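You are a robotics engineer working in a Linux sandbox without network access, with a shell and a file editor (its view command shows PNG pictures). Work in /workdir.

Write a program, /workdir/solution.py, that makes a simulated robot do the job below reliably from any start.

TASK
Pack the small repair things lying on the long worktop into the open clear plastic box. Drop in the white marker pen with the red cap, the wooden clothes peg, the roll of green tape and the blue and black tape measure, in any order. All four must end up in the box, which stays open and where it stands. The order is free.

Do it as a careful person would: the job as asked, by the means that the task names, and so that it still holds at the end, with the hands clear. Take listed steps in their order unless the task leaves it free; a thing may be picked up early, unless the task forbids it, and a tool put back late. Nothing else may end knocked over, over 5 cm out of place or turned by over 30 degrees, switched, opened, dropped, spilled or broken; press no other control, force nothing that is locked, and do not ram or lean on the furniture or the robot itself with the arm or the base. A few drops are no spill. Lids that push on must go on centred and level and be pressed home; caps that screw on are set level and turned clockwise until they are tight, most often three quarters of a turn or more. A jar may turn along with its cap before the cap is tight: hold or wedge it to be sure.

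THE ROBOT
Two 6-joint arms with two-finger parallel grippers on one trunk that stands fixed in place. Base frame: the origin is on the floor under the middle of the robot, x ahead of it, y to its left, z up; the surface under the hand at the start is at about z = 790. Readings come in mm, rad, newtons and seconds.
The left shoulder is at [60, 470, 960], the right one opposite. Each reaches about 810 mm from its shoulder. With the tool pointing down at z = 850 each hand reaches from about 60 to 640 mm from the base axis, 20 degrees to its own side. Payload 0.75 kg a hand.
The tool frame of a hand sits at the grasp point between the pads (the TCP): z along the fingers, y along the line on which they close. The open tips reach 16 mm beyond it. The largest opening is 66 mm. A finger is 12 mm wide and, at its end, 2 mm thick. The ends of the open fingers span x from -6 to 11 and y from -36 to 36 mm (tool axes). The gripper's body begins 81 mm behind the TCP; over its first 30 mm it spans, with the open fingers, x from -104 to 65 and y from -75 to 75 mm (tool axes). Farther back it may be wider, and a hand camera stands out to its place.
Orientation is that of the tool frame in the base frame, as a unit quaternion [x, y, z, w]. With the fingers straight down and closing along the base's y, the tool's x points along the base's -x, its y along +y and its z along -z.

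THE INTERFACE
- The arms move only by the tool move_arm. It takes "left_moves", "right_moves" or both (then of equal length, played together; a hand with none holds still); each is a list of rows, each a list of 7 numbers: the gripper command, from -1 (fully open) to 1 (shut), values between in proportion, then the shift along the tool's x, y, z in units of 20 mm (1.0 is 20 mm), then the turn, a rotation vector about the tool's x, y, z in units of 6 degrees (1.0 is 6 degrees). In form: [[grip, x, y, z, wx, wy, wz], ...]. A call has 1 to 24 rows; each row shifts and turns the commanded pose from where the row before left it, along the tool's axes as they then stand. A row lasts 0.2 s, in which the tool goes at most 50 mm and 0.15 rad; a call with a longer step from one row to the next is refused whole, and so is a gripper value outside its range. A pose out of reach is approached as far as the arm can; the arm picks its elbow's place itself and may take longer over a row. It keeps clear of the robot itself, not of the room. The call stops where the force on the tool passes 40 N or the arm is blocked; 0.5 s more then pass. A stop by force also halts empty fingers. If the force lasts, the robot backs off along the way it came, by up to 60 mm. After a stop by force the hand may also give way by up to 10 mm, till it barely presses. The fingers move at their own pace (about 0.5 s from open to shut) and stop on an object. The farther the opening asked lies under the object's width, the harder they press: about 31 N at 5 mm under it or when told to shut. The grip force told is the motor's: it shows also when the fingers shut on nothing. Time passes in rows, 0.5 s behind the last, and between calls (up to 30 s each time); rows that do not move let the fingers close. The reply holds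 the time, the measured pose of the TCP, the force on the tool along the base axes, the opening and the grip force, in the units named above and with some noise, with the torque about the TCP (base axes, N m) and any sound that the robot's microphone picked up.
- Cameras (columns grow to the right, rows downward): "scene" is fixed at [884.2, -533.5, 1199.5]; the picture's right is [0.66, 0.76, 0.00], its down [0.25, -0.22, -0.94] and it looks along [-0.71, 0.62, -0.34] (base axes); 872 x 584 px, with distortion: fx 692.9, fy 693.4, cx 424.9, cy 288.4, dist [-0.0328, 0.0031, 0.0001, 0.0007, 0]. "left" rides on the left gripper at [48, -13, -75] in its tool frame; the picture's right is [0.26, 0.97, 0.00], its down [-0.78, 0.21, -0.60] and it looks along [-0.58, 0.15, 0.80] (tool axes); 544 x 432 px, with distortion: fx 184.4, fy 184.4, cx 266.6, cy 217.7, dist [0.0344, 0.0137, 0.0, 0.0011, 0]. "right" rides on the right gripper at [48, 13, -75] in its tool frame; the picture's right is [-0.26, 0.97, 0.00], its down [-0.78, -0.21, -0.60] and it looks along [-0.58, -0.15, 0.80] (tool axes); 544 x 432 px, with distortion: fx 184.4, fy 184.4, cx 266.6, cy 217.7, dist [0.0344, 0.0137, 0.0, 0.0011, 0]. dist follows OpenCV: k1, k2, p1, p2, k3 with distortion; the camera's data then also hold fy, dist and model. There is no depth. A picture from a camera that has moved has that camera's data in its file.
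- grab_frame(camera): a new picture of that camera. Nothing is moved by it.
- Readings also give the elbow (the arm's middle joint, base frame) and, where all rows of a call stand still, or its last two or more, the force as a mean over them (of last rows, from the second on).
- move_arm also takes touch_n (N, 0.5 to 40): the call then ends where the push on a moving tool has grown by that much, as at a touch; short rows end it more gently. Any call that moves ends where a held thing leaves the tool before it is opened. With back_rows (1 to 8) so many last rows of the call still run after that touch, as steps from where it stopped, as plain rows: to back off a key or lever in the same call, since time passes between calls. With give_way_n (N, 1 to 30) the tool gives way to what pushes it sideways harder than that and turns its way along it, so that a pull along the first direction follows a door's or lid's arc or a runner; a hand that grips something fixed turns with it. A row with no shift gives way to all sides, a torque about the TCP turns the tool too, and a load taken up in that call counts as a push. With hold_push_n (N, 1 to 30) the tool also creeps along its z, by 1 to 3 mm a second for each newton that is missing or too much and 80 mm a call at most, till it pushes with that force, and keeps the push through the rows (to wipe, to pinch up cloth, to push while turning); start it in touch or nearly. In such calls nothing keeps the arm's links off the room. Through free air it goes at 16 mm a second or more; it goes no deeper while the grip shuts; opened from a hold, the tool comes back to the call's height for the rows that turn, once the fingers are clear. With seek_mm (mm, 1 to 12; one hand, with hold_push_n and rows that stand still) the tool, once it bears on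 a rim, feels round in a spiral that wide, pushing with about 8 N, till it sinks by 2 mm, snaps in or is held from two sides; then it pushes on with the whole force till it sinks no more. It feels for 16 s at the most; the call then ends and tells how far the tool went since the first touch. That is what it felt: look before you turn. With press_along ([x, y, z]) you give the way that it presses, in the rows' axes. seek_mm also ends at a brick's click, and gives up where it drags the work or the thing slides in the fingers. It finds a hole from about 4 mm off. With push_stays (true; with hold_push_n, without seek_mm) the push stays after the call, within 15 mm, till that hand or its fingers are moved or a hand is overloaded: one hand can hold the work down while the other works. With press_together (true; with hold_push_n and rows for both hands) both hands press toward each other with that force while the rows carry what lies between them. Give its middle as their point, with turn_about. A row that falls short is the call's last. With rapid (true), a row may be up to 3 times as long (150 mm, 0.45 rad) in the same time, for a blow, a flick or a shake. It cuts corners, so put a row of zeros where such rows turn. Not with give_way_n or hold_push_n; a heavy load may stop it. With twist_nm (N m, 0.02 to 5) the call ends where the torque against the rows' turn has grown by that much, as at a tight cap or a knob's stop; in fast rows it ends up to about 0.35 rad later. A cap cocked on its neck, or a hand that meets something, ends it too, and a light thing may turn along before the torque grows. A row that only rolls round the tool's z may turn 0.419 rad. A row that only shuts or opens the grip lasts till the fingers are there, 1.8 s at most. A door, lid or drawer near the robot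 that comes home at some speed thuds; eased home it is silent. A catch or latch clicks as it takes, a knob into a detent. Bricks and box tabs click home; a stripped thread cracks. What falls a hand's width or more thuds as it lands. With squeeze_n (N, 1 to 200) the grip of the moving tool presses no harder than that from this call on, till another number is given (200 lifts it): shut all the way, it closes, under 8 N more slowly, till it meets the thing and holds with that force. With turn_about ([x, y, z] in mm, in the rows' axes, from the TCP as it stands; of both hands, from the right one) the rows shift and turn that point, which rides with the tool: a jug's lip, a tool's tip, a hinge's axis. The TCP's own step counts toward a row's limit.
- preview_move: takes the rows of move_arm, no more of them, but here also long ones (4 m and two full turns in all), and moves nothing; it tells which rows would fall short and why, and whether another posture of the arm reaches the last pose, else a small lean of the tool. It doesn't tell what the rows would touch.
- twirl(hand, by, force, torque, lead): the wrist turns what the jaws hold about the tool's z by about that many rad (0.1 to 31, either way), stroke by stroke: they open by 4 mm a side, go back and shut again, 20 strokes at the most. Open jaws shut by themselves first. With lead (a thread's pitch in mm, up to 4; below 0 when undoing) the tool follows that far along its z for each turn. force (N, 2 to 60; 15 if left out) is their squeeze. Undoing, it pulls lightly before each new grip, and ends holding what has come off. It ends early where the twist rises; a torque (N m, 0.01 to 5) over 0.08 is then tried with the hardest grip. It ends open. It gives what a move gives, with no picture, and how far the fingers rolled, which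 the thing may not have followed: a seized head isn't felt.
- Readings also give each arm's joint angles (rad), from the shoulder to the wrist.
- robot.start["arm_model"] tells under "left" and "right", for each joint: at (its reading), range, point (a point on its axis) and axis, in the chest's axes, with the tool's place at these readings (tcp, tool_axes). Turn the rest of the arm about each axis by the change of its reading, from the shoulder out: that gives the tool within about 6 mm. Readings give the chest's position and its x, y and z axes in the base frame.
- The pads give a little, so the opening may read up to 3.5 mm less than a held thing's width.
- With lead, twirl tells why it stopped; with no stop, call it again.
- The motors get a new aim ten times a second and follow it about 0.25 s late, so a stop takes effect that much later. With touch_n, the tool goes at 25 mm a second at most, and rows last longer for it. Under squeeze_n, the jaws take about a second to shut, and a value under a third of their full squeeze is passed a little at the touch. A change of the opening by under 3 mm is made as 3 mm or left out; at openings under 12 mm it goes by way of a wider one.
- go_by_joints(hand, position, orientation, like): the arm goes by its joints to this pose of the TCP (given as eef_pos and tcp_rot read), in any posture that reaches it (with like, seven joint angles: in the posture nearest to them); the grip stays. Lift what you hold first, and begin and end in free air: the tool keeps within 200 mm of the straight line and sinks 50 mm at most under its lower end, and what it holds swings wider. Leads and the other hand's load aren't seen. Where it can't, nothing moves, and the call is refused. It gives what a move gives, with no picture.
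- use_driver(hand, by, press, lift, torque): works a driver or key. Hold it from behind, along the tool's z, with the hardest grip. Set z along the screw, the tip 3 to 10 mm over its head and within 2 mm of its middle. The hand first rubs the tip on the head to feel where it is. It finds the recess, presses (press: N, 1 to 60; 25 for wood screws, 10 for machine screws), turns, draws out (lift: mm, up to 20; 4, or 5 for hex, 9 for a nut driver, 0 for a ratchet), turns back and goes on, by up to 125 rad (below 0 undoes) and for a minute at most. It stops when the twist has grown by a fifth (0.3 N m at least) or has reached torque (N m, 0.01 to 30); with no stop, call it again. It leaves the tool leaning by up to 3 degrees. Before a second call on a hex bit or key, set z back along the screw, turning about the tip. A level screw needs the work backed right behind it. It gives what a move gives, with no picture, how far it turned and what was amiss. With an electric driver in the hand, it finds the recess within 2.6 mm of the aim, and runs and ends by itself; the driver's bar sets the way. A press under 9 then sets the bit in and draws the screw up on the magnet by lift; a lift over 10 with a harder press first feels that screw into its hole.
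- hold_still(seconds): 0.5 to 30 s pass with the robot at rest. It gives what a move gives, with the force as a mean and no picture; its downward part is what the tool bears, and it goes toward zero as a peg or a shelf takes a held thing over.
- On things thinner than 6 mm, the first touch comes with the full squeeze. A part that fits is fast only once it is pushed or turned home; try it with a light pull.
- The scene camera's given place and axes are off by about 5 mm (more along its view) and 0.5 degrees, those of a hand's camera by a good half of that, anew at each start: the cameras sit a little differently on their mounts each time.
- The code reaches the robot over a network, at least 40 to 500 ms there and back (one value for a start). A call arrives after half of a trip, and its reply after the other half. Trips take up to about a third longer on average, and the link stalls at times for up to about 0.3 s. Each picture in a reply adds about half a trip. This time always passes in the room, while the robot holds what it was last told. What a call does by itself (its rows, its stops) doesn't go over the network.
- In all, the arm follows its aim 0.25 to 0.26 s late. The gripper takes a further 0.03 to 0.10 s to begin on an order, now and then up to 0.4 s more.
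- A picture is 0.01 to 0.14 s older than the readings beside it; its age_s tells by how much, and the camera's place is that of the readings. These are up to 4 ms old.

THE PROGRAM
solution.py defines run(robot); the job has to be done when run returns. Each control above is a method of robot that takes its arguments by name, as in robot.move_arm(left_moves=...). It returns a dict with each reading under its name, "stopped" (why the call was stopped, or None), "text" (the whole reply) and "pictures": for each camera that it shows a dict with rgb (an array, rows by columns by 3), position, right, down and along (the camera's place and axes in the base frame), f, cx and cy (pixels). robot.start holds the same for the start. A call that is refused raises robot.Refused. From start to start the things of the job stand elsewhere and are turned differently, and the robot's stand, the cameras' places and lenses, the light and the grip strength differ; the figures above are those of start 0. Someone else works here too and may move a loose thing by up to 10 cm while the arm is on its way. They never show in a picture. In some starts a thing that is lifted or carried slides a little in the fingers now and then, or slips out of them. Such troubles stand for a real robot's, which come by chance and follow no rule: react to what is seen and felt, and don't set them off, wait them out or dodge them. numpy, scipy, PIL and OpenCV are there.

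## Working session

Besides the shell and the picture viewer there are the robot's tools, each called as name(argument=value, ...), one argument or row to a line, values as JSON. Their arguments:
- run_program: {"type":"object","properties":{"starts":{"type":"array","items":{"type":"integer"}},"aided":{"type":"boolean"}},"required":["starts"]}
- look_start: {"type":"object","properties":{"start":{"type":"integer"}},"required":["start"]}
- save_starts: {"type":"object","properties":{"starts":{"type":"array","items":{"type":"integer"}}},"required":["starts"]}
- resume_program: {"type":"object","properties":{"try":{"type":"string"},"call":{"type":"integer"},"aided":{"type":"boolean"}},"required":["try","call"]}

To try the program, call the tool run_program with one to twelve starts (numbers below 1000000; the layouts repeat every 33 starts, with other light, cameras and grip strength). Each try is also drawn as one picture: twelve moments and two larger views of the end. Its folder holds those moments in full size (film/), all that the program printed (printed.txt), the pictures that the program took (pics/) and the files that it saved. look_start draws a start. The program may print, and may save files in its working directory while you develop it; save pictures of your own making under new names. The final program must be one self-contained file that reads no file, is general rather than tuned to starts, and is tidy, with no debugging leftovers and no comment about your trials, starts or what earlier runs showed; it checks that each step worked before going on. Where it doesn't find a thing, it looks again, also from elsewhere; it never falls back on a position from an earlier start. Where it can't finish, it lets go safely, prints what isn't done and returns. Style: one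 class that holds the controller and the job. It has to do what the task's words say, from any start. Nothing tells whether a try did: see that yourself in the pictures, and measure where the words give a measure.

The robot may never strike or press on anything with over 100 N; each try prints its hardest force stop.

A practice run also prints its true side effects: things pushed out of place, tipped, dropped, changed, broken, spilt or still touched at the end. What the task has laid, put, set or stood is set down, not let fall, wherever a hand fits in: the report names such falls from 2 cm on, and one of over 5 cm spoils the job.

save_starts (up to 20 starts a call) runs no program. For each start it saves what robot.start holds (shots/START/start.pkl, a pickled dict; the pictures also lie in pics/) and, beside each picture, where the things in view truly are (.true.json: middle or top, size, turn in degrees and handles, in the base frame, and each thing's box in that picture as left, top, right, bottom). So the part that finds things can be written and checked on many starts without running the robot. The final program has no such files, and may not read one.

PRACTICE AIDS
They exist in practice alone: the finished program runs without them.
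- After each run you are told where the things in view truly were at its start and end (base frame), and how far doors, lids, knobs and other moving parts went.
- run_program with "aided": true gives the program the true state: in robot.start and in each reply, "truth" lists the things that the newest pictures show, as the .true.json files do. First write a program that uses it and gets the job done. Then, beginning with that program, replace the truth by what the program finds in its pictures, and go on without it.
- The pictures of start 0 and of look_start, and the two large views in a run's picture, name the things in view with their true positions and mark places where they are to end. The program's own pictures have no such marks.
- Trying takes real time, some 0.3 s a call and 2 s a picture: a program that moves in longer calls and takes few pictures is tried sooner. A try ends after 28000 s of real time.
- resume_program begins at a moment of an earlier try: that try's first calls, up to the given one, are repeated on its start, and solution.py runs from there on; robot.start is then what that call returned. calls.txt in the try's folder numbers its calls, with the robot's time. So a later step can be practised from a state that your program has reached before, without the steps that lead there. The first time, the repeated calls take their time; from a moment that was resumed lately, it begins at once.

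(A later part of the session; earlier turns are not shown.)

run_program(
  starts=[1,2,3,4,5,6,7,8],
  aided=true,
)

```text
start 1: the program ran to its end; ended at 307 s after 159 calls; force stops 1, the hardest at 40 N; side effects: none; picture: runs/011_start1/film.png
truly, at the start (base frame, mm): marker pen middle [344.0, 192.0, 799.0], turned -118.0 degrees; food box middle [481.0, 59.0, 820.0], turned 93.0 degrees; clothes peg middle [488.0, 284.0, 795.0], turned -116.0 degrees; insulating tape middle [334.0, -137.0, 799.0], turned 169.0 degrees; tape measure middle [297.0, 90.0, 823.0], turned -6.0 degrees; teaspoon middle [575.0, -230.0, 797.0], turned -85.0 degrees; tumbler middle [650.0, 70.0, 836.0], turned -90.0 degrees; mug middle [670.0, -170.0, 837.0], turned -130.0 degrees; tumbler middle [700.0, -30.0, 836.0], turned -90.0 degrees
truly, at the end (base frame, mm): marker pen middle [484.0, 72.0, 803.0], turned 96.0 degrees; food box middle [473.0, 70.0, 820.0], turned 95.0 degrees; clothes peg middle [493.0, 69.0, 824.0], turned 74.0 degrees; insulating tape middle [475.0, 30.0, 817.0], turned 21.0 degrees; tape measure middle [455.0, 93.0, 838.0], turned -84.0 degrees; bottle brush middle [595.0, 400.0, 822.0], turned -86.0 degrees; measuring jug middle [635.0, -445.0, 862.0], turned -90.0 degrees; teaspoon middle [575.0, -230.0, 797.0], turned -85.0 degrees; flask cup middle [650.0, -620.0, 1022.0], turned -90.0 degrees; vacuum flask middle [650.0, -620.0, 916.0], turned -90.0 degrees
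truly, parts that move: top drawer slides from 0 (shut) to 400 (open) mm: 0 at the start, 0 to 0 on the way, 0 at the end; kettle lid turns from 0 (shut) to 82 (open) degrees: -0 at the start, -0 to -0 on the way, -0 at the end; kitchen scale tare button slides from 0 (shut) to 2 (open) mm: -0 at the start, -0 to -0 on the way, -0 at the end; middle drawer slides from 0 (shut) to 400 (open) mm: 0 at the start, 0 to 0 on the way, 0 at the end; filter cupboard door turns from 0 (shut) to 88 (open) degrees: 0 at the start, 0 to 0 on the way, 0 at the end
All four things are in the box.

start 2: the program ran to its end; ended at 585 s after 391 calls; force stops 0; side effects: none; picture: runs/011_start2/film.png
truly, at the start (base frame, mm): marker pen middle [326.0, 208.0, 799.0], turned -164.0 degrees; food box middle [451.0, 74.0, 820.0], turned 94.0 degrees; clothes peg middle [525.0, 118.0, 795.0], turned -86.0 degrees; insulating tape middle [308.0, -217.0, 799.0], turned -7.0 degrees; tape measure middle [251.0, -29.0, 823.0], turned -146.0 degrees; tumbler middle [600.0, 70.0, 836.0], turned -90.0 degrees; teaspoon middle [525.0, -230.0, 797.0], turned -85.0 degrees; adjustable spanner middle [630.0, 270.0, 798.0], turned -78.0 degrees; bottle brush middle [545.0, 400.0, 822.0], turned -86.0 degrees; mug middle [620.0, -170.0, 837.0], turned -130.0 degrees; tumbler middle [650.0, -30.0, 836.0], turned -90.0 degrees
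truly, at the end (base frame, mm): marker pen middle [466.0, 88.0, 803.0], turned 73.0 degrees; food box middle [457.0, 92.0, 820.0], turned 77.0 degrees; clothes peg middle [525.0, 118.0, 795.0], turned -86.0 degrees; insulating tape middle [445.0, 54.0, 819.0], turned 129.0 degrees; tape measure middle [451.0, 123.0, 839.0], turned -108.0 degrees; bottle brush middle [545.0, 400.0, 822.0], turned -86.0 degrees; measuring jug middle [585.0, -445.0, 862.0], turned -90.0 degrees; teaspoon middle [525.0, -230.0, 797.0], turned -85.0 degrees; flask cup middle [600.0, -620.0, 1022.0], turned -90.0 degrees; vacuum flask middle [600.0, -620.0, 916.0], turned -90.0 degrees; adjustable spanner middle [630.0, 270.0, 798.0], turned -78.0 degrees; top drawer middle [439.0, 328.0, 627.0], slid to 0.0 (shut 0.0, open 400.0); mug middle [660.0, -300.0, 837.0], turned -160.0 degrees
truly, parts that move: top drawer slides from 0 (shut) to 400 (open) mm: 0 at the start, 0 to 0 on the way, 0 at the end; kettle lid turns from 0 (shut) to 82 (open) degrees: -0 at the start, -0 to -0 on the way, -0 at the end; kettle switch turns from 0 (shut) to 14 (open) degrees: 0 at the start, 0 to 0 on the way, 0 at the end; kitchen scale tare button slides from 0 (shut) to 2 (open) mm: -0 at the start, -0 to -0 on the way, -0 at the end; filter cupboard door turns from 0 (shut) to 88 (open) degrees: 0 at the start, 0 to 0 on the way, 0 at the end
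Looking again: there is no safe way to get the clothes peg into the box.
Looking again: the clothes peg is no longer where it was.
Looking again: the clothes peg is no longer where it was.
Looking again: the box or the clothes peg wasn't found.
Not in the box: clothes peg.

start 3: the program ran to its end; ended at 304 s after 159 calls; force stops 1, the hardest at 40 N; side effects: none; picture: runs/011_start3/film.png
truly, at the start (base frame, mm): marker pen middle [360.0, 262.0, 799.0], turned -5.0 degrees; food box middle [493.0, 32.0, 820.0], turned 14.0 degrees; clothes peg middle [503.0, 242.0, 795.0], turned -56.0 degrees; insulating tape middle [364.0, -133.0, 799.0], turned 161.0 degrees; tape measure middle [327.0, 64.0, 823.0], turned 157.0 degrees; teaspoon middle [575.0, -280.0, 797.0], turned -85.0 degrees; tumbler middle [650.0, 20.0, 836.0], turned -90.0 degrees; mug middle [670.0, -220.0, 837.0], turned -130.0 degrees; tumbler middle [700.0, -80.0, 836.0], turned -90.0 degrees
truly, at the end (base frame, mm): marker pen middle [478.0, 16.0, 804.0], turned 10.0 degrees; food box middle [475.0, 27.0, 820.0], turned 8.0 degrees; clothes peg middle [445.0, 2.0, 816.0], turned -3.0 degrees; insulating tape middle [519.0, 32.0, 838.0], turned 131.0 degrees; tape measure middle [452.0, 37.0, 827.0], turned 12.0 degrees; bottle brush middle [595.0, 350.0, 822.0], turned -86.0 degrees; measuring jug middle [635.0, -495.0, 862.0], turned -90.0 degrees
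truly, parts that move: top drawer slides from 0 (shut) to 400 (open) mm: 0 at the start, 0 to 0 on the way, 0 at the end; middle drawer slides from 0 (shut) to 400 (open) mm: 0 at the start, 0 to 0 on the way, 0 at the end; kitchen scale tare button slides from 0 (shut) to 2 (open) mm: -0 at the start, -0 to -0 on the way, -0 at the end; dial turns from 0 (shut) to 355 (open) degrees: 0 at the start, 0 to 0 on the way, 0 at the end
All four things are in the box.

start 4: the program crashed; ended at 254 s after 162 calls; force stops 0; side effects: measuring jug was pushed out of place; kettle is still touched; measuring jug is still touched; picture: runs/011_start4/film.png
truly, at the start (base frame, mm): marker pen middle [318.0, 189.0, 799.0], turned -123.0 degrees; food box middle [495.0, -31.0, 820.0], turned -28.0 degrees; clothes peg middle [473.0, 163.0, 795.0], turned -19.0 degrees; insulating tape middle [389.0, -292.0, 799.0], turned 139.0 degrees; tape measure middle [326.0, 16.0, 823.0], turned -134.0 degrees; teaspoon middle [575.0, -280.0, 797.0], turned -85.0 degrees; tumbler middle [650.0, 20.0, 836.0], turned -90.0 degrees; mug middle [670.0, -220.0, 837.0], turned -130.0 degrees; tumbler middle [700.0, -80.0, 836.0], turned -90.0 degrees
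truly, at the end (base frame, mm): marker pen middle [470.0, -11.0, 803.0], turned 151.0 degrees; food box middle [473.0, -2.0, 820.0], turned -32.0 degrees; clothes peg middle [432.0, -3.0, 821.0], turned -44.0 degrees; insulating tape middle [508.0, -22.0, 817.0], turned 10.0 degrees; tape measure middle [458.0, 23.0, 837.0], turned -31.0 degrees; kettle middle [836.0, -563.0, 904.0], turned -70.0 degrees; kettle base middle [824.0, -533.0, 801.0], turned -70.0 degrees; measuring jug middle [662.0, -577.0, 863.0], turned -158.0 degrees; mug middle [710.0, -350.0, 837.0], turned -160.0 degrees; kettle switch middle [753.0, -618.0, 828.0], turned to 0.0 degrees (shut 0.0, open 14.0); vacuum flask middle [650.0, -670.0, 916.0], turned -90.0 degrees; kettle base cord middle [990.0, -445.0, 835.0]; flask cup middle [650.0, -670.0, 1022.0], turned -90.0 degrees; water jug middle [900.0, -270.0, 895.0], turned -140.0 degrees; teaspoon middle [575.0, -280.0, 797.0], turned -85.0 degrees; mug middle [670.0, -220.0, 837.0], turned -130.0 degrees
truly, parts that move: top drawer slides from 0 (shut) to 400 (open) mm: 0 at the start, 0 to 0 on the way, 0 at the end; middle drawer slides from 0 (shut) to 400 (open) mm: 0 at the start, 0 to 0 on the way, 0 at the end; kettle switch turns from 0 (shut) to 14 (open) degrees: 0 at the start, 0 to 0 on the way, 0 at the end
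  return _methods._mean(a, axis=axis, dtype=dtype,
  ret = um.true_divide(
Traceback (most recent call last):
  File "/workdir/wrap.py", line 63, in run
    try: d.run()
         ~~~~~^^
  File "/workdir/sol.py", line 1139, in run
    self.work()
    ~~~~~~~~~^^
  File "/workdir/sol.py", line 1126, in work
    self.pack(todo[0])
    ~~~~~~~~~^^^^^^^^^
  File "/workdir/sol.py", line 1105, in pack
    if not self.pick(hand, thing, grip):
           ~~~~~~~~~^^^^^^^^^^^^^^^^^^^
  File "/workdir/wrap.py", line 56, in f
    P(m.upper(),'[%d %.0fs]'%(s.robot.n,s.robot.t)); return getattr(Packer,m)(s,*a,**k)
                                                            ~~~~~~~~~~~~~~~~~^^^^^^^^^^
  File "/workdir/sol.py", line 983, in pick
    view = self.look(hand)
  File "/workdir/wrap.py", line 30, in look
    a=s.tool(h); v=super().look(h); b=s.tool(h); v.free0=v.free.copy(); v.tool=b; v.held=s.held and (s.held.thing.name,s.held.grip)
                   ~~~~~~~~~~~~^^^
  File "/workdir/sol.py", line 845, in look
    view.colours = colours(view)
                   ~~~~~~~^^^^^^
  File "/workdir/sol.py", line 332, in colours
    bright, red, blue = tints(view)
                        ~~~~~^^^^^^
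  File "/workdir/sol.py", line 322, in tints
    light = np.linalg.solve(basis.T @ (basis * trust) + np.diag([0, 1, 1, 1, 1, 1]) * trust.sum() * 1e-4,
numpy.linalg.LinAlgError: Singular matrix

start 5: the program ran to its end; ended at 626 s after 436 calls; force stops 1, the hardest at 40 N; side effects: none; picture: runs/011_start5/film.png
truly, at the start (base frame, mm): marker pen middle [344.0, 229.0, 799.0], turned -24.0 degrees; food box middle [475.0, 73.0, 820.0], turned 88.0 degrees; clothes peg middle [486.0, 212.0, 795.0], turned 129.0 degrees; insulating tape middle [429.0, -227.0, 799.0], turned -11.0 degrees; tape measure middle [361.0, -21.0, 823.0], turned -167.0 degrees; bottle brush middle [595.0, 400.0, 822.0], turned -86.0 degrees; tumbler middle [650.0, 70.0, 836.0], turned -90.0 degrees; adjustable spanner middle [680.0, 270.0, 798.0], turned -78.0 degrees
truly, at the end (base frame, mm): marker pen middle [501.0, 56.0, 804.0], turned -104.0 degrees; food box middle [490.0, 57.0, 820.0], turned 73.0 degrees; clothes peg middle [512.0, 34.0, 807.0], turned 74.0 degrees; insulating tape middle [507.0, 95.0, 840.0], turned 166.0 degrees; tape measure middle [472.0, 39.0, 828.0], turned 76.0 degrees; bottle brush middle [595.0, 400.0, 822.0], turned -86.0 degrees; measuring jug middle [635.0, -445.0, 862.0], turned -90.0 degrees; teaspoon middle [575.0, -230.0, 797.0], turned -85.0 degrees; flask cup middle [650.0, -620.0, 1022.0], turned -90.0 degrees
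truly, parts that move: top drawer slides from 0 (shut) to 400 (open) mm: 0 at the start, 0 to 0 on the way, 0 at the end; kettle lid turns from 0 (shut) to 82 (open) degrees: -0 at the start, -0 to -0 on the way, -0 at the end; kitchen scale tare button slides from 0 (shut) to 2 (open) mm: -0 at the start, -0 to -0 on the way, -0 at the end; middle drawer slides from 0 (shut) to 400 (open) mm: 0 at the start, 0 to 0 on the way, 0 at the end
Looking again: the clothes peg isn't to be seen in the box.
Looking again: the box or the clothes peg wasn't found.
Looking again: the box or the clothes peg wasn't found.
Looking again: the box or the clothes peg wasn't found.
Not in the box: clothes peg.

start 6: the program ran to its end; ended at 485 s after 304 calls; force stops 0; side effects: none; picture: runs/011_start6/film.png
truly, at the start (base frame, mm): marker pen middle [321.0, 150.0, 799.0], turned 19.0 degrees; food box middle [496.0, -63.0, 820.0], turned 152.0 degrees; clothes peg middle [417.0, 259.0, 795.0], turned -24.0 degrees; insulating tape middle [497.0, -225.0, 799.0], turned 174.0 degrees; tape measure middle [332.0, -6.0, 823.0], turned -77.0 degrees
truly, at the end (base frame, mm): marker pen middle [501.0, -44.0, 802.0], turned -25.0 degrees; food box middle [498.0, -53.0, 820.0], turned 152.0 degrees; clothes peg middle [524.0, -37.0, 799.0], turned -26.0 degrees; insulating tape middle [462.0, -33.0, 835.0], turned 131.0 degrees; tape measure middle [510.0, -74.0, 827.0], turned 154.0 degrees; teaspoon middle [575.0, -330.0, 797.0], turned -85.0 degrees; bottle brush middle [595.0, 300.0, 822.0], turned -86.0 degrees; measuring jug middle [635.0, -545.0, 862.0], turned -90.0 degrees
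truly, parts that move: top drawer slides from 0 (shut) to 400 (open) mm: 0 at the start, 0 to 0 on the way, 0 at the end; kitchen scale tare button slides from 0 (shut) to 2 (open) mm: -0 at the start, -0 to -0 on the way, -0 at the end; middle drawer slides from 0 (shut) to 400 (open) mm: 0 at the start, 0 to 0 on the way, 0 at the end
Looking again: the marker pen is no longer where it was.
All four things are in the box.

start 7: the program ran to its end; ended at 440 s after 279 calls; force stops 0; side effects: none; picture: runs/011_start7/film.png
truly, at the start (base frame, mm): marker pen middle [385.0, 163.0, 799.0], turned 151.0 degrees; food box middle [509.0, 15.0, 820.0], turned -164.0 degrees; clothes peg middle [517.0, 209.0, 795.0], turned 68.0 degrees; insulating tape middle [442.0, -217.0, 799.0], turned -140.0 degrees; tape measure middle [340.0, 49.0, 823.0], turned 113.0 degrees; tumbler middle [650.0, -30.0, 836.0], turned -90.0 degrees; teaspoon middle [575.0, -330.0, 797.0], turned -85.0 degrees; tumbler middle [700.0, -130.0, 836.0], turned -90.0 degrees; mug middle [670.0, -270.0, 837.0], turned -130.0 degrees
truly, at the end (base frame, mm): marker pen middle [498.0, 11.0, 802.0], turned -162.0 degrees; food box middle [493.0, 20.0, 820.0], turned -164.0 degrees; clothes peg middle [508.0, 0.0, 831.0], turned 0.0 degrees; insulating tape middle [536.0, 31.0, 837.0], turned 63.0 degrees; tape measure middle [470.0, 27.0, 827.0], turned 17.0 degrees; teaspoon middle [575.0, -330.0, 797.0], turned -85.0 degrees; bottle brush middle [595.0, 300.0, 822.0], turned -86.0 degrees; measuring jug middle [635.0, -545.0, 862.0], turned -90.0 degrees
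truly, parts that move: top drawer slides from 0 (shut) to 400 (open) mm: 0 at the start, 0 to 0 on the way, 0 at the end; kitchen scale tare button slides from 0 (shut) to 2 (open) mm: -0 at the start, -0 to -0 on the way, -0 at the end; middle drawer slides from 0 (shut) to 400 (open) mm: 0 at the start, 0 to 0 on the way, 0 at the end; filter cupboard door turns from 0 (shut) to 88 (open) degrees: 0 at the start, 0 to 0 on the way, 0 at the end
Looking again: the tape measure slipped out of the fingers.
Looking again: the fingers missed the clothes peg.
Looking again: the fingers missed the clothes peg.
All four things are in the box.

start 8: the program ran to its end; ended at 381 s after 254 calls; force stops 0; side effects: none; picture: runs/011_start8/film.png
truly, at the start (base frame, mm): marker pen middle [437.0, 131.0, 799.0], turned -30.0 degrees; food box middle [478.0, -102.0, 820.0], turned 162.0 degrees; clothes peg middle [512.0, 230.0, 795.0], turned -67.0 degrees; insulating tape middle [413.0, -294.0, 799.0], turned -162.0 degrees; tape measure middle [324.0, 108.0, 823.0], turned -60.0 degrees; teaspoon middle [575.0, -280.0, 797.0], turned -85.0 degrees; mug middle [670.0, -220.0, 837.0], turned -130.0 degrees; tumbler middle [650.0, 20.0, 836.0], turned -90.0 degrees; tumbler middle [700.0, -80.0, 836.0], turned -90.0 degrees; bottle brush middle [595.0, 350.0, 822.0], turned -86.0 degrees
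truly, at the end (base frame, mm): marker pen middle [498.0, -100.0, 803.0], turned -15.0 degrees; food box middle [497.0, -110.0, 820.0], turned 162.0 degrees; clothes peg middle [519.0, -88.0, 800.0], turned -18.0 degrees; insulating tape middle [456.0, -95.0, 839.0], turned 86.0 degrees; tape measure middle [513.0, -129.0, 827.0], turned 164.0 degrees; bottle brush middle [594.0, 352.0, 822.0], turned -79.0 degrees; teaspoon middle [575.0, -280.0, 797.0], turned -85.0 degrees; measuring jug middle [635.0, -495.0, 862.0], turned -90.0 degrees
truly, parts that move: top drawer slides from 0 (shut) to 400 (open) mm: 0 at the start, 0 to 0 on the way, 0 at the end; kitchen scale tare button slides from 0 (shut) to 2 (open) mm: -0 at the start, -0 to -0 on the way, -0 at the end; middle drawer slides from 0 (shut) to 400 (open) mm: 0 at the start, 0 to 0 on the way, 0 at the end; filter cupboard door turns from 0 (shut) to 88 (open) degrees: 0 at the start, 0 to 0 on the way, 0 at the end
All four things are in the box.
```

```bash
cd /workdir && cat runs/011_start1/trace.txt | cut -c1-200
```

```text
TAKE_STOCK [24 37s]
  note box (479.5 61.7 790.0 y93 p0 r0) score 0.37  truth [481.0, 59.0, 820.0] y93.0 t0
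  note marker pen (344.6 194.9 799.0 y-118 p0 r0) score 0.65  truth [344.0, 192.0, 799.0] y-118.0 t0
  note tape measure (298.1 92.7 823.0 y174 p0 r0) score 0.58  truth [297.0, 90.0, 823.0] y-6.0 t1
  note roll of tape (334.5 -134.3 799.5 y-1 p0 r0) score 0.87  truth [334.0, -137.0, 799.0] y169.0 t0
  note clothes peg (487.9 286.6 795.0 y-116 p0 r0) score 0.64  truth [488.0, 284.0, 795.0] y-116.0 t0
CHOOSE marker pen (3.9 -0.6 10.4 y0 p2 r-178) cost 19 left False
PICK [24 37s]
  look #11 l 290 [ 3.3 -2.  -0.5] z 903.8
  note marker pen (344.8 194.8 799.0 y-118 p0 r0) score 0.65  truth [344.0, 192.0, 799.0] y-118.0 t0
  [29 64s] move l [342. 192. 833.] err [-0.8  1.5 -0.5] F [ 3. -3.  6.] w 40.1
  look #12 l 421 [-0.1  0.3 -0.7] z 832.3
  note marker pen (344.8 194.8 799.0 y-118 p0 r0) score 0.67  truth [344.0, 192.0, 799.0] y-118.0 t0
  [31 67s] move l [342. 192. 809.] err [-0.7  1.9 -1.1] F [1. 1. 8.] w 40.1
  look #13 l 320 [ 0.  -0.   0.2] z 808.4
  note marker pen (345.2 195.1 799.0 y-118 p0 r0) score 0.61  truth [344.0, 192.0, 799.0] y-118.0 t0
  [33 69s] move l [343. 192. 809.] err [ 1.2 -1.4  0.4] F [-11.  10.   1.] w 40.1
  look #14 l 200 [-0.1  0.1  1.3] z 908.5
  hold score 0.61 in tool [-4.  -0.2  9.3] d [-0.4 -0.  -1.2] [-0. -1. -0.] room (346.1 193.8 899.4 y-118 p0 r-0) truth [345.0, 191.0, 897.0] y-118.0 t1
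PUT_IN [36 72s]
  look #15 l 266 [-3.8 -1.8 -2. ] z 906.8
  hold score 0.68 in tool [-4.2 -0.2 10.9] d [-0.3  0.   1.6] [-0.  2.  0.] room (488.7 61.1 896.2 y94 p-2 r-13) truth [491.0, 59.0, 897.0] y94.0 t13
  note box (480.1 64.8 790.0 y92 p0 r0) score 0.14  truth [481.0, 59.0, 820.0] y93.0 t0
  [40 84s] move l [489.  70. 881.] err [-1.1 -1.4  0.6] F [ 6. -6.  5.] w 15.6
  look #16 l 335 [-0.   0.3 -1.6] z 879.8
  hold score 0.61 in tool [-4.6 -0.2 11.4] d [-0.4 -0.   0.6] [-0. -0.  0.] room (489.9 64.0 868.6 y92 p-3 r-14) truth [492.0, 62.0, 870.0] y92.0 t14
  lower [  0. -11.  17.] [180.   3.  13.] cost 16
  [42 87s] move l [489.  70. 836.] err [-0.9 -0.3 -1.1] F [ 0. -1.  4.] w 15.6
  look #17 l 397 [-0.  -0.1  0.6] z 835.9
  hold score 0.57 in tool [-4.2 -0.2 11. ] d [ 0.4 -0.  -0.4] [0. 0. 0.] room (490.0 65.5 825.0 y93 p-3 r-13) truth [492.0, 63.0, 826.0] y93.0 t14
  [44 90s] move l [489.  70. 818.] err [-0.2  0.5  0.1] F [ 6. -7.  6.] w 15.6
  note marker pen (490.8 66.1 807.2 y93 p-3 r0) score 0.57 IN (0.9 -10.7 17.2 y1 p-3 r0) truth [493.0, 63.0, 809.0] y92.0 t14
  [46 92s] move l [484.  71. 840.] err [-1.9  0.2 -7.1] F [ 14. -13.  -5.] w 23.6
INSPECT_BOX [47 94s]
  note box (478.1 64.0 790.0 y92 p0 r0) score 0.36  truth [479.0, 61.0, 820.0] y92.0 t0
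  note marker pen (487.4 64.9 803.3 y92 p1 r0) score 0.74 IN (0.6 -9.3 13.3 y0 p1 r-0) truth [489.0, 63.0, 803.0] y93.0 t18
CHOOSE tape measure (-3.5 0.0 21.3 y-0 p0 r180) cost 25 left False
PICK [53 102s]
  look #21 l 388 [1.3 2.2 1.3] z 904.6
  note tape measure (295.8 92.9 823.0 y175 p0 r0) score 0.57  truth [297.0, 90.0, 823.0] y-6.0 t1
  [57 116s] move l [299.  93. 868.] err [ 1.  -0.3  3. ] F [ 4. -4.  6.] w 57.6
  look #22 l 335 [ 0.1 -0.6 -0.6] z 870.7
  note tape measure (297.9 93.6 823.0 y177 p0 r0) score 0.53  truth [297.0, 90.0, 823.0] y-6.0 t1
  [59 119s] move l [301.  93. 844.] err [-0.4  1.1  0.9] F [ 2. -4.  6.] w 57.6
  look #23 l 365 [ 0.4 -0.  -0.6] z 844.6
  note tape measure (296.6 92.7 823.0 y175 p0 r0) score 0.51  truth [297.0, 90.0, 823.0] y-6.0 t1
  [61 121s] move l [300.  92. 844.] err [ 0.9 -2.9  0.2] F [-11.  15.   0.] w 57.6
  hold score 0.61 in tool [ 4.9 -0.  19.5] d [ 1.3  0.  -1.8] [ 0. -1.  0.] room (293.6 93.6 918.2 y174 p-0 r-1) truth [294.0, 91.0, 915.0] y-6.0 t2
PUT_IN [64 125s]
  hold score 0.73 in tool [ 5.2 -0.  19.6] d [ 0.3 -0.   0.1] [-0. -1. -0.] room (463.0 93.2 926.5 y93 p2 r-0) truth [464.0, 89.0, 924.0] y-87.0 t1
  note box (478.9 64.9 790.0 y92 p0 r0) score 0.19  truth [479.0, 61.0, 820.0] y92.0 t0
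  look #26 l 316 [-0.  -0.7 -0. ] z 911.0
  hold score 0.72 in tool [ 5.5 -0.  19.1] d [ 0.3 -0.  -0.5] [-0. -1. -0.] room (465.1 93.0 892.0 y93 p1 r-1) truth [466.0, 89.0, 889.0] y-87.0 t2
  lower [30. 13. 54.] [181.  -1.   1.] cost 24
  [69 137s] move l [465.  89. 881.] err [0.  0.2 0.2] F [ 7. -6.  4.] w 31.5
  look #27 l 354 [-0.  -0.1 -0.1] z 881.5
  hold score 0.70 in tool [ 5.9 -0.  19.1] d [ 0.3 -0.  -0. ] [-0. -1. -0.] room (465.2 95.3 862.5 y93 p1 r-1) truth [466.0, 91.0, 860.0] y-87.0 t3
  [71 139s] move l [465.  88. 863.] err [-0.4 -0.2  3.2] F [-16.  15.   3.] w 31.5
  note tape measure (464.8 94.7 847.6 y93 p1 r-1) score 0.70 IN (30.4 12.9 57.6 y1 p1 r-1) truth [466.0, 90.0, 845.0] y-87.0 t3
  [73 142s] move l [465.  86. 890.] err [ 0.7  0.2 -2.9] F [-7.  6. -8.] w 39.5
INSPECT_BOX [74 143s]
  note box (474.8 68.1 790.0 y93 p0 r0) score 0.39  truth [476.0, 65.0, 820.0] y94.0 t0
  note tape measure (455.9 92.5 848.0 y-89 p-3 r23) score 0.64 IN (25.5 17.5 58.0 y178 p-3 r23) truth [458.0, 88.0, 838.0] y-86.0 t23
CHOOSE roll of tape (-19.5 13.3 14.5 y-115 p-4 r179) cost 37 right False
PICK [80 151s]
  look #31 r 443 [-0.4  1.8 -0.3] z 897.4
  note roll of tape (334.4 -134.4 799.5 y-1 p0 r0) score 0.86  truth [334.0, -137.0, 799.0] y169.0 t0
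  [85 169s] move r [ 315. -121.  838.] err [-1.4  0.2  1. ] F [1. 4. 6.] w 38.0
  look #32 r 556 [-0.1 -1.7 -0.4] z 838.7
  note roll of tape (333.7 -133.7 799.5 y-1 p0 r0) score 0.89  truth [334.0, -137.0, 799.0] y169.0 t0
  [87 171s] move r [ 315. -120.  814.] err [ 0.5 -1.  -0.2] F [2. 2. 6.] w 38.0
  look #33 r 407 [-0.3 -0.1 -0.1] z 813.8
  note roll of tape (332.9 -135.2 799.5 y-1 p0 r0) score 0.87  truth [334.0, -137.0, 799.0] y169.0 t0
  [89 173s] move r [ 314. -121.  814.] err [-0.9  0.9 -1.7] F [ 9. 11. -4.] w 38.0
  look #34 r 239 [0.1 0.  1.3] z 912.7
  hold score 1.04 in tool [  2.7 -23.9  13.5] d [ 0.  -0.5 -1. ] [-1. -7.  0.] room (330.6 -134.9 899.0 y-1 p-2 r6) truth [331.0, -137.0, 899.0] y169.0 t1
PUT_IN [92 177s]
  hold score 1.03 in tool [  2.7 -24.2  13.3] d [ 0.  -0.2 -0.2] [0. 2. 0.] room (476.1 23.2 912.4 y-149 p18 r7) truth [477.0, 20.0, 913.0] y20.0 t20
  note box (475.0 72.6 790.0 y94 p0 r0) score 0.32  truth [476.0, 65.0, 820.0] y94.0 t0
  [96 188s] move r [493.  29. 898.] err [-0.6  1.9 -7. ] F [1. 1. 5.] w 12.9
  look #36 r 350 [-0.4  0.3 -0.2] z 890.8
  hold score 1.04 in tool [  3.  -24.1  14. ] d [0.3 0.  0.7] [ 1.  0. -0.] room (473.1 34.2 870.4 y-146 p18 r6) truth [474.0, 31.0, 871.0] y23.0 t20
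  lower [-40.   4.  34.] [183.   3.  18.] cost 37
  [98 191s] move r [493.  28. 863.] err [ 1.7 -3.1 -7.2] F [14. 17.  2.] w 12.9
  look #37 r 384 [ 0.7 -0.2 -1. ] z 854.3
  hold score 1.01 in tool [  2.8 -24.3  14. ] d [-0.3 -0.1  0. ] [ 0. -1.  0.] room (476.3 28.4 834.0 y-147 p17 r5) truth [477.0, 25.0, 835.0] y22.0 t20
  [100 193s] move r [493.  28. 845.] err [ 0.8 -0.3  0.5] F [10. 10.  3.] w 12.9
  note roll of tape (475.0 31.8 824.7 y-147 p18 r5) score 1.01 IN (-40.7 3.2 34.7 y118 p18 r5) truth [475.0, 29.0, 827.0] y22.0 t21
  [102 196s] move r [482.  26. 867.] err [ 0.5 -0.9  0.8] F [22. 26. -3.] w 21.1
INSPECT_BOX [103 198s]
  note box (471.4 72.2 790.0 y96 p0 r0) score 0.40  truth [473.0, 70.0, 820.0] y96.0 t0
  note tape measure (453.9 96.8 839.9 y-78 p12 r25) score 0.66 IN (26.1 15.0 49.9 y-174 p12 r25) truth [455.0, 94.0, 838.0] y-84.0 t23
  note roll of tape (473.6 32.7 819.9 y-41 p-4 r-0) score 0.70 IN (-39.5 1.7 29.9 y-137 p-4 r-0) truth [475.0, 30.0, 816.0] y21.0 t25
CHOOSE clothes peg (-10.1 -0.1 14.0 y0 p0 r-180) cost 46 left False
PICK [109 208s]
  look #41 l 339 [4.7 0.5 3.3] z 903.0
  note clothes peg (487.9 285.6 795.0 y-117 p0 r0) score 0.62  truth [488.0, 284.0, 795.0] y-116.0 t0
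  [114 226s] move l [492. 295. 833.] err [-0.4  0.5  0.2] F [ 6. -2.  6.] w 33.6
  look #42 l 495 [-0.5  0.8 -0.9] z 832.3
  note clothes peg (487.9 286.5 795.0 y-116 p0 r0) score 0.65  truth [488.0, 284.0, 795.0] y-116.0 t0
  [116 229s] move l [492. 296. 809.] err [ 0.4  1.2 -0.2] F [ 5. -1.  6.] w 33.6
  look #43 l 352 [ 0.4 -0.2  0.2] z 809.0
  note clothes peg (488.1 287.3 795.0 y-116 p0 r0) score 0.67  truth [488.0, 284.0, 795.0] y-116.0 t0
  [118 231s] move l [492. 296. 809.] err [-0.  -0.6 -2.3] F [16. -6. -2.] w 33.4
  look #44 l 286 [-0.1  0.3  2.3] z 909.2
  hold score 0.58 in tool [ 9.3 -0.  12. ] d [-0.9  0.  -2. ] [0. 1. 0.] room (487.9 288.1 897.3 y-116 p-1 r-0) truth [487.0, 285.0, 897.0] y-116.0 t1
PUT_IN [121 234s]
  look #45 l 245 [-5.  -1.4 -2.2] z 914.0
  hold score 0.54 in tool [ 9.8 -0.  11.1] d [ 0.5  0.  -0.9] [-0. -3.  0.] room (481.1 54.0 901.9 y95 p8 r-2) truth [482.0, 51.0, 901.0] y96.0 t6
  note box (472.0 72.9 790.0 y95 p0 r0) score 0.15  truth [473.0, 70.0, 820.0] y96.0 t0
   STOP stopped in row 3 (left hand): the force on the tool passed its limit at 40 N (the readings are from after the stop); the commanded pose is now the measured one
  [124 245s] move l [487.  48. 881.] err [ -0.5   0.1 -11.5] F [-5.  6. -2.] w 11.0
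  look #46 l 309 [-1.6  1.1  0.4] z 869.5
  hold score 0.56 in tool [ 9.4 -0.  12.3] d [-0.3 -0.   1.1] [-0.  5. -0.] room (484.9 57.5 856.6 y95 p2 r-3) truth [485.0, 55.0, 856.0] y95.0 t6
  lower [-18. -13.  47.] [181.  -4.   3.] cost 43
  [126 248s] move l [487.  48. 868.] err [-0.2  2.1 -6.5] F [ 22. -21.   2.] w 11.0
  look #47 l 263 [ 0.8  0.2 -0.5] z 861.3
  hold score 0.53 in tool [ 9.7 -0.  11.5] d [ 0.3 -0.  -0.7] [-0. -0.  0.] room (487.2 59.2 848.8 y98 p3 r-2) truth [488.0, 57.0, 848.0] y98.0 t6
  [128 250s] move l [487.  48. 850.] err [-0.3 -0.4  2.3] F [ 5. -6.  6.] w 11.0
  note clothes peg (486.8 56.1 839.4 y96 p4 r0) score 0.53 IN (-18.1 -13.1 49.4 y1 p4 r0) truth [487.0, 53.0, 839.0] y97.0 t7
  [130 253s] move l [485.  50. 876.] err [-0.7 -1.4 -9. ] F [-4.  4. -8.] w 19.2
INSPECT_BOX [131 254s]
  note box (471.8 73.6 790.0 y95 p0 r0) score 0.40  truth [473.0, 70.0, 820.0] y95.0 t0
  note tape measure (454.7 94.7 840.5 y-79 p5 r25) score 0.62 IN (22.5 15.2 50.5 y-174 p5 r25) truth [455.0, 93.0, 838.0] y-84.0 t23
  note roll of tape (474.5 31.0 815.9 y-53 p-7 r14) score 0.70 IN (-42.7 1.1 25.9 y-148 p-7 r14) truth [475.0, 30.0, 817.0] y21.0 t20
  note clothes peg (492.7 73.1 823.2 y70 p54 r0) score 0.56 IN (-2.4 -20.8 33.2 y-25 p54 r0) truth [493.0, 69.0, 824.0] y74.0 t49
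TOUR [137 262s]
TAKE_STOCK [158 298s]
PRINT All four things are in the box.
cpu 58.009142779 calls 159
```

```bash
cd /workdir && tail -30 runs/011_start4/trace.txt | cut -c1-200; tail -12 runs/011_start4/calls.txt | cut -c1-300; for s in 1 2 3 4 5 6 7 8; do echo == $s; grep -E "STOP|!!|PRINT|FAILED" runs/011_start$s/trace.txt | cut -c1-200; done
```

```text
  [118 191s] move l [482. 163. 809.] err [-1.5  1.6 -0.7] F [-2.  2.  4.] w 33.6
  look #44 l 383 [-0.5  0.4  1.4] z 905.6
  hold score 0.63 in tool [ 3.5 -0.  13.2] d [-3.2 -0.  -0.4] [0. 4. 0.] room (478.7 163.5 892.1 y-20 p5 r0) truth [474.0, 162.0, 892.0] y-20.0 t0
PUT_IN [121 194s]
  hold score 0.60 in tool [ 2.7 -0.  11.1] d [-0.8 -0.  -2.1] [-0.  2. -0.] room (442.2 -6.0 921.1 y-31 p0 r2) truth [439.0, -7.0, 919.0] y-31.0 t7
  note box (474.0 -0.6 790.0 y146 p0 r0) score 0.50  truth [473.0, -2.0, 820.0] y-32.0 t0
  [124 200s] move l [435.   2. 878.] err [-0.4  1.2  7.8] F [-16.  20.   6.] w 11.1
  look #46 l 356 [ -5.3   8.2 -20.5] z 865.0
  hold score 0.63 in tool [ 4.4 -0.  12. ] d [ 1.7 -0.   0.8] [-0.  4. -0.] room (427.4 13.3 852.6 y-32 p10 r5) truth [425.0, 11.0, 852.0] y-32.0 t9
  lower [35. 19. 56.] [182.   7.   3.] cost 52
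  [126 202s] move l [436.   1. 876.] err [ 2.5 -3.   0.3] F [-7. 11. -4.] w 10.9
  look #47 l 469 [-0.4  1.   0.6] z 877.1
  hold score 0.62 in tool [ 4.7 -0.   9.2] d [ 0.4 -0.  -2.8] [ 0.  0. -0.] room (435.5 0.9 867.1 y-31 p7 r3) truth [434.0, -1.0, 864.0] y-31.0 t5
  [128 204s] move l [436.   1. 856.] err [-0.1 -0.6  6.2] F [ 14. -19.   6.] w 11.1
  note clothes peg (434.2 2.0 851.8 y-32 p6 r0) score 0.62  truth [433.0, -1.0, 849.0] y-31.0 t12
  [130 206s] move l [431.   2. 886.] err [ -0.9   2.4 -17.7] F [ 5. -5. -7.] w 18.9
INSPECT_BOX [131 207s]
  look #49 l 28 [-15.1  16.7 -30.4] z 929.5
  look #50 l FAILED [0. 0. 0.] z 950.5
  note box (475.0 -0.4 790.0 y149 p0 r0) score 0.26  truth [473.0, -2.0, 820.0] y-32.0 t0
  note clothes peg (439.9 -6.9 818.6 y130 p-42 r0) score 0.40 IN (26.9 23.5 28.6 y-19 p-42 r-0) truth [432.0, -3.0, 821.0] y-44.0 t29
TOUR [138 214s]
  look #51 l FAILED [0. 0. 0.] z 1014.6
  look #52 l FAILED [0. 0. 0.] z 1011.3
  look #53 l FAILED [0. 0. 0.] z 1010.9
TAKE_STOCK [159 243s]
  note tape measure (759.9 -489.9 823.0 y160 p0 r0) score 0.42  truth [458.0, 23.0, 837.0] y-31.0 t27
CHOOSE tape measure (10.1 0.0 21.6 y-0 p34 r180) cost 42 right False
PICK [159 243s]
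cpu 58.347486278999995 calls 162
151 233.6 s grab_frame
152 235.4 s move_arm
153 235.6 s grab_frame
154 238.4 s move_arm
155 238.6 s grab_frame
156 240.9 s move_arm
157 241.0 s grab_frame
158 242.9 s move_arm
159 243.1 s grab_frame
160 249.4 s move_arm
161 254.1 s move_arm
162 254.2 s grab_frame
== 1
   STOP stopped in row 3 (left hand): the force on the tool passed its limit at 40 N (the readings are from after the stop); the commanded pose is now the measured one
PRINT All four things are in the box.
== 2
PRINT Looking again: there is no safe way to get the clothes peg into the box.
PRINT Looking again: the clothes peg is no longer where it was.
PRINT Looking again: the clothes peg is no longer where it was.
PRINT Looking again: the box or the clothes peg wasn't found.
PRINT Not in the box: clothes peg.
== 3
   STOP stopped in row 2 (left hand): the force on the tool passed its limit at 40 N (the readings are from after the stop); the commanded pose is now the measured one
PRINT All four things are in the box.
== 4
  look #19 l FAILED [0. 0. 0.] z 961.4
  look #29 l FAILED [0. 0. 0.] z 952.7
  look #50 l FAILED [0. 0. 0.] z 950.5
  look #51 l FAILED [0. 0. 0.] z 1014.6
  look #52 l FAILED [0. 0. 0.] z 1011.3
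  look #53 l FAILED [0. 0. 0.] z 1010.9
== 5
   STOP stopped in row 3 (left hand): the force on the tool passed its limit at 40 N (the readings are from after the stop); the commanded pose is now the measured one
PRINT Looking again: the clothes peg isn't to be seen in the box.
PRINT Looking again: the box or the clothes peg wasn't found.
PRINT Looking again: the box or the clothes peg wasn't found.
PRINT Looking again: the box or the clothes peg wasn't found.
PRINT Not in the box: clothes peg.
== 6
PRINT Looking again: the marker pen is no longer where it was.
PRINT All four things are in the box.
== 7
   STOP stopped in row 5 (right hand): the held thing left the tool; the commanded pose is now the measured one
PRINT Looking again: the tape measure slipped out of the fingers.
PRINT Looking again: the fingers missed the clothes peg.
PRINT Looking again: the fingers missed the clothes peg.
PRINT All four things are in the box.
== 8
PRINT All four things are in the box.
```

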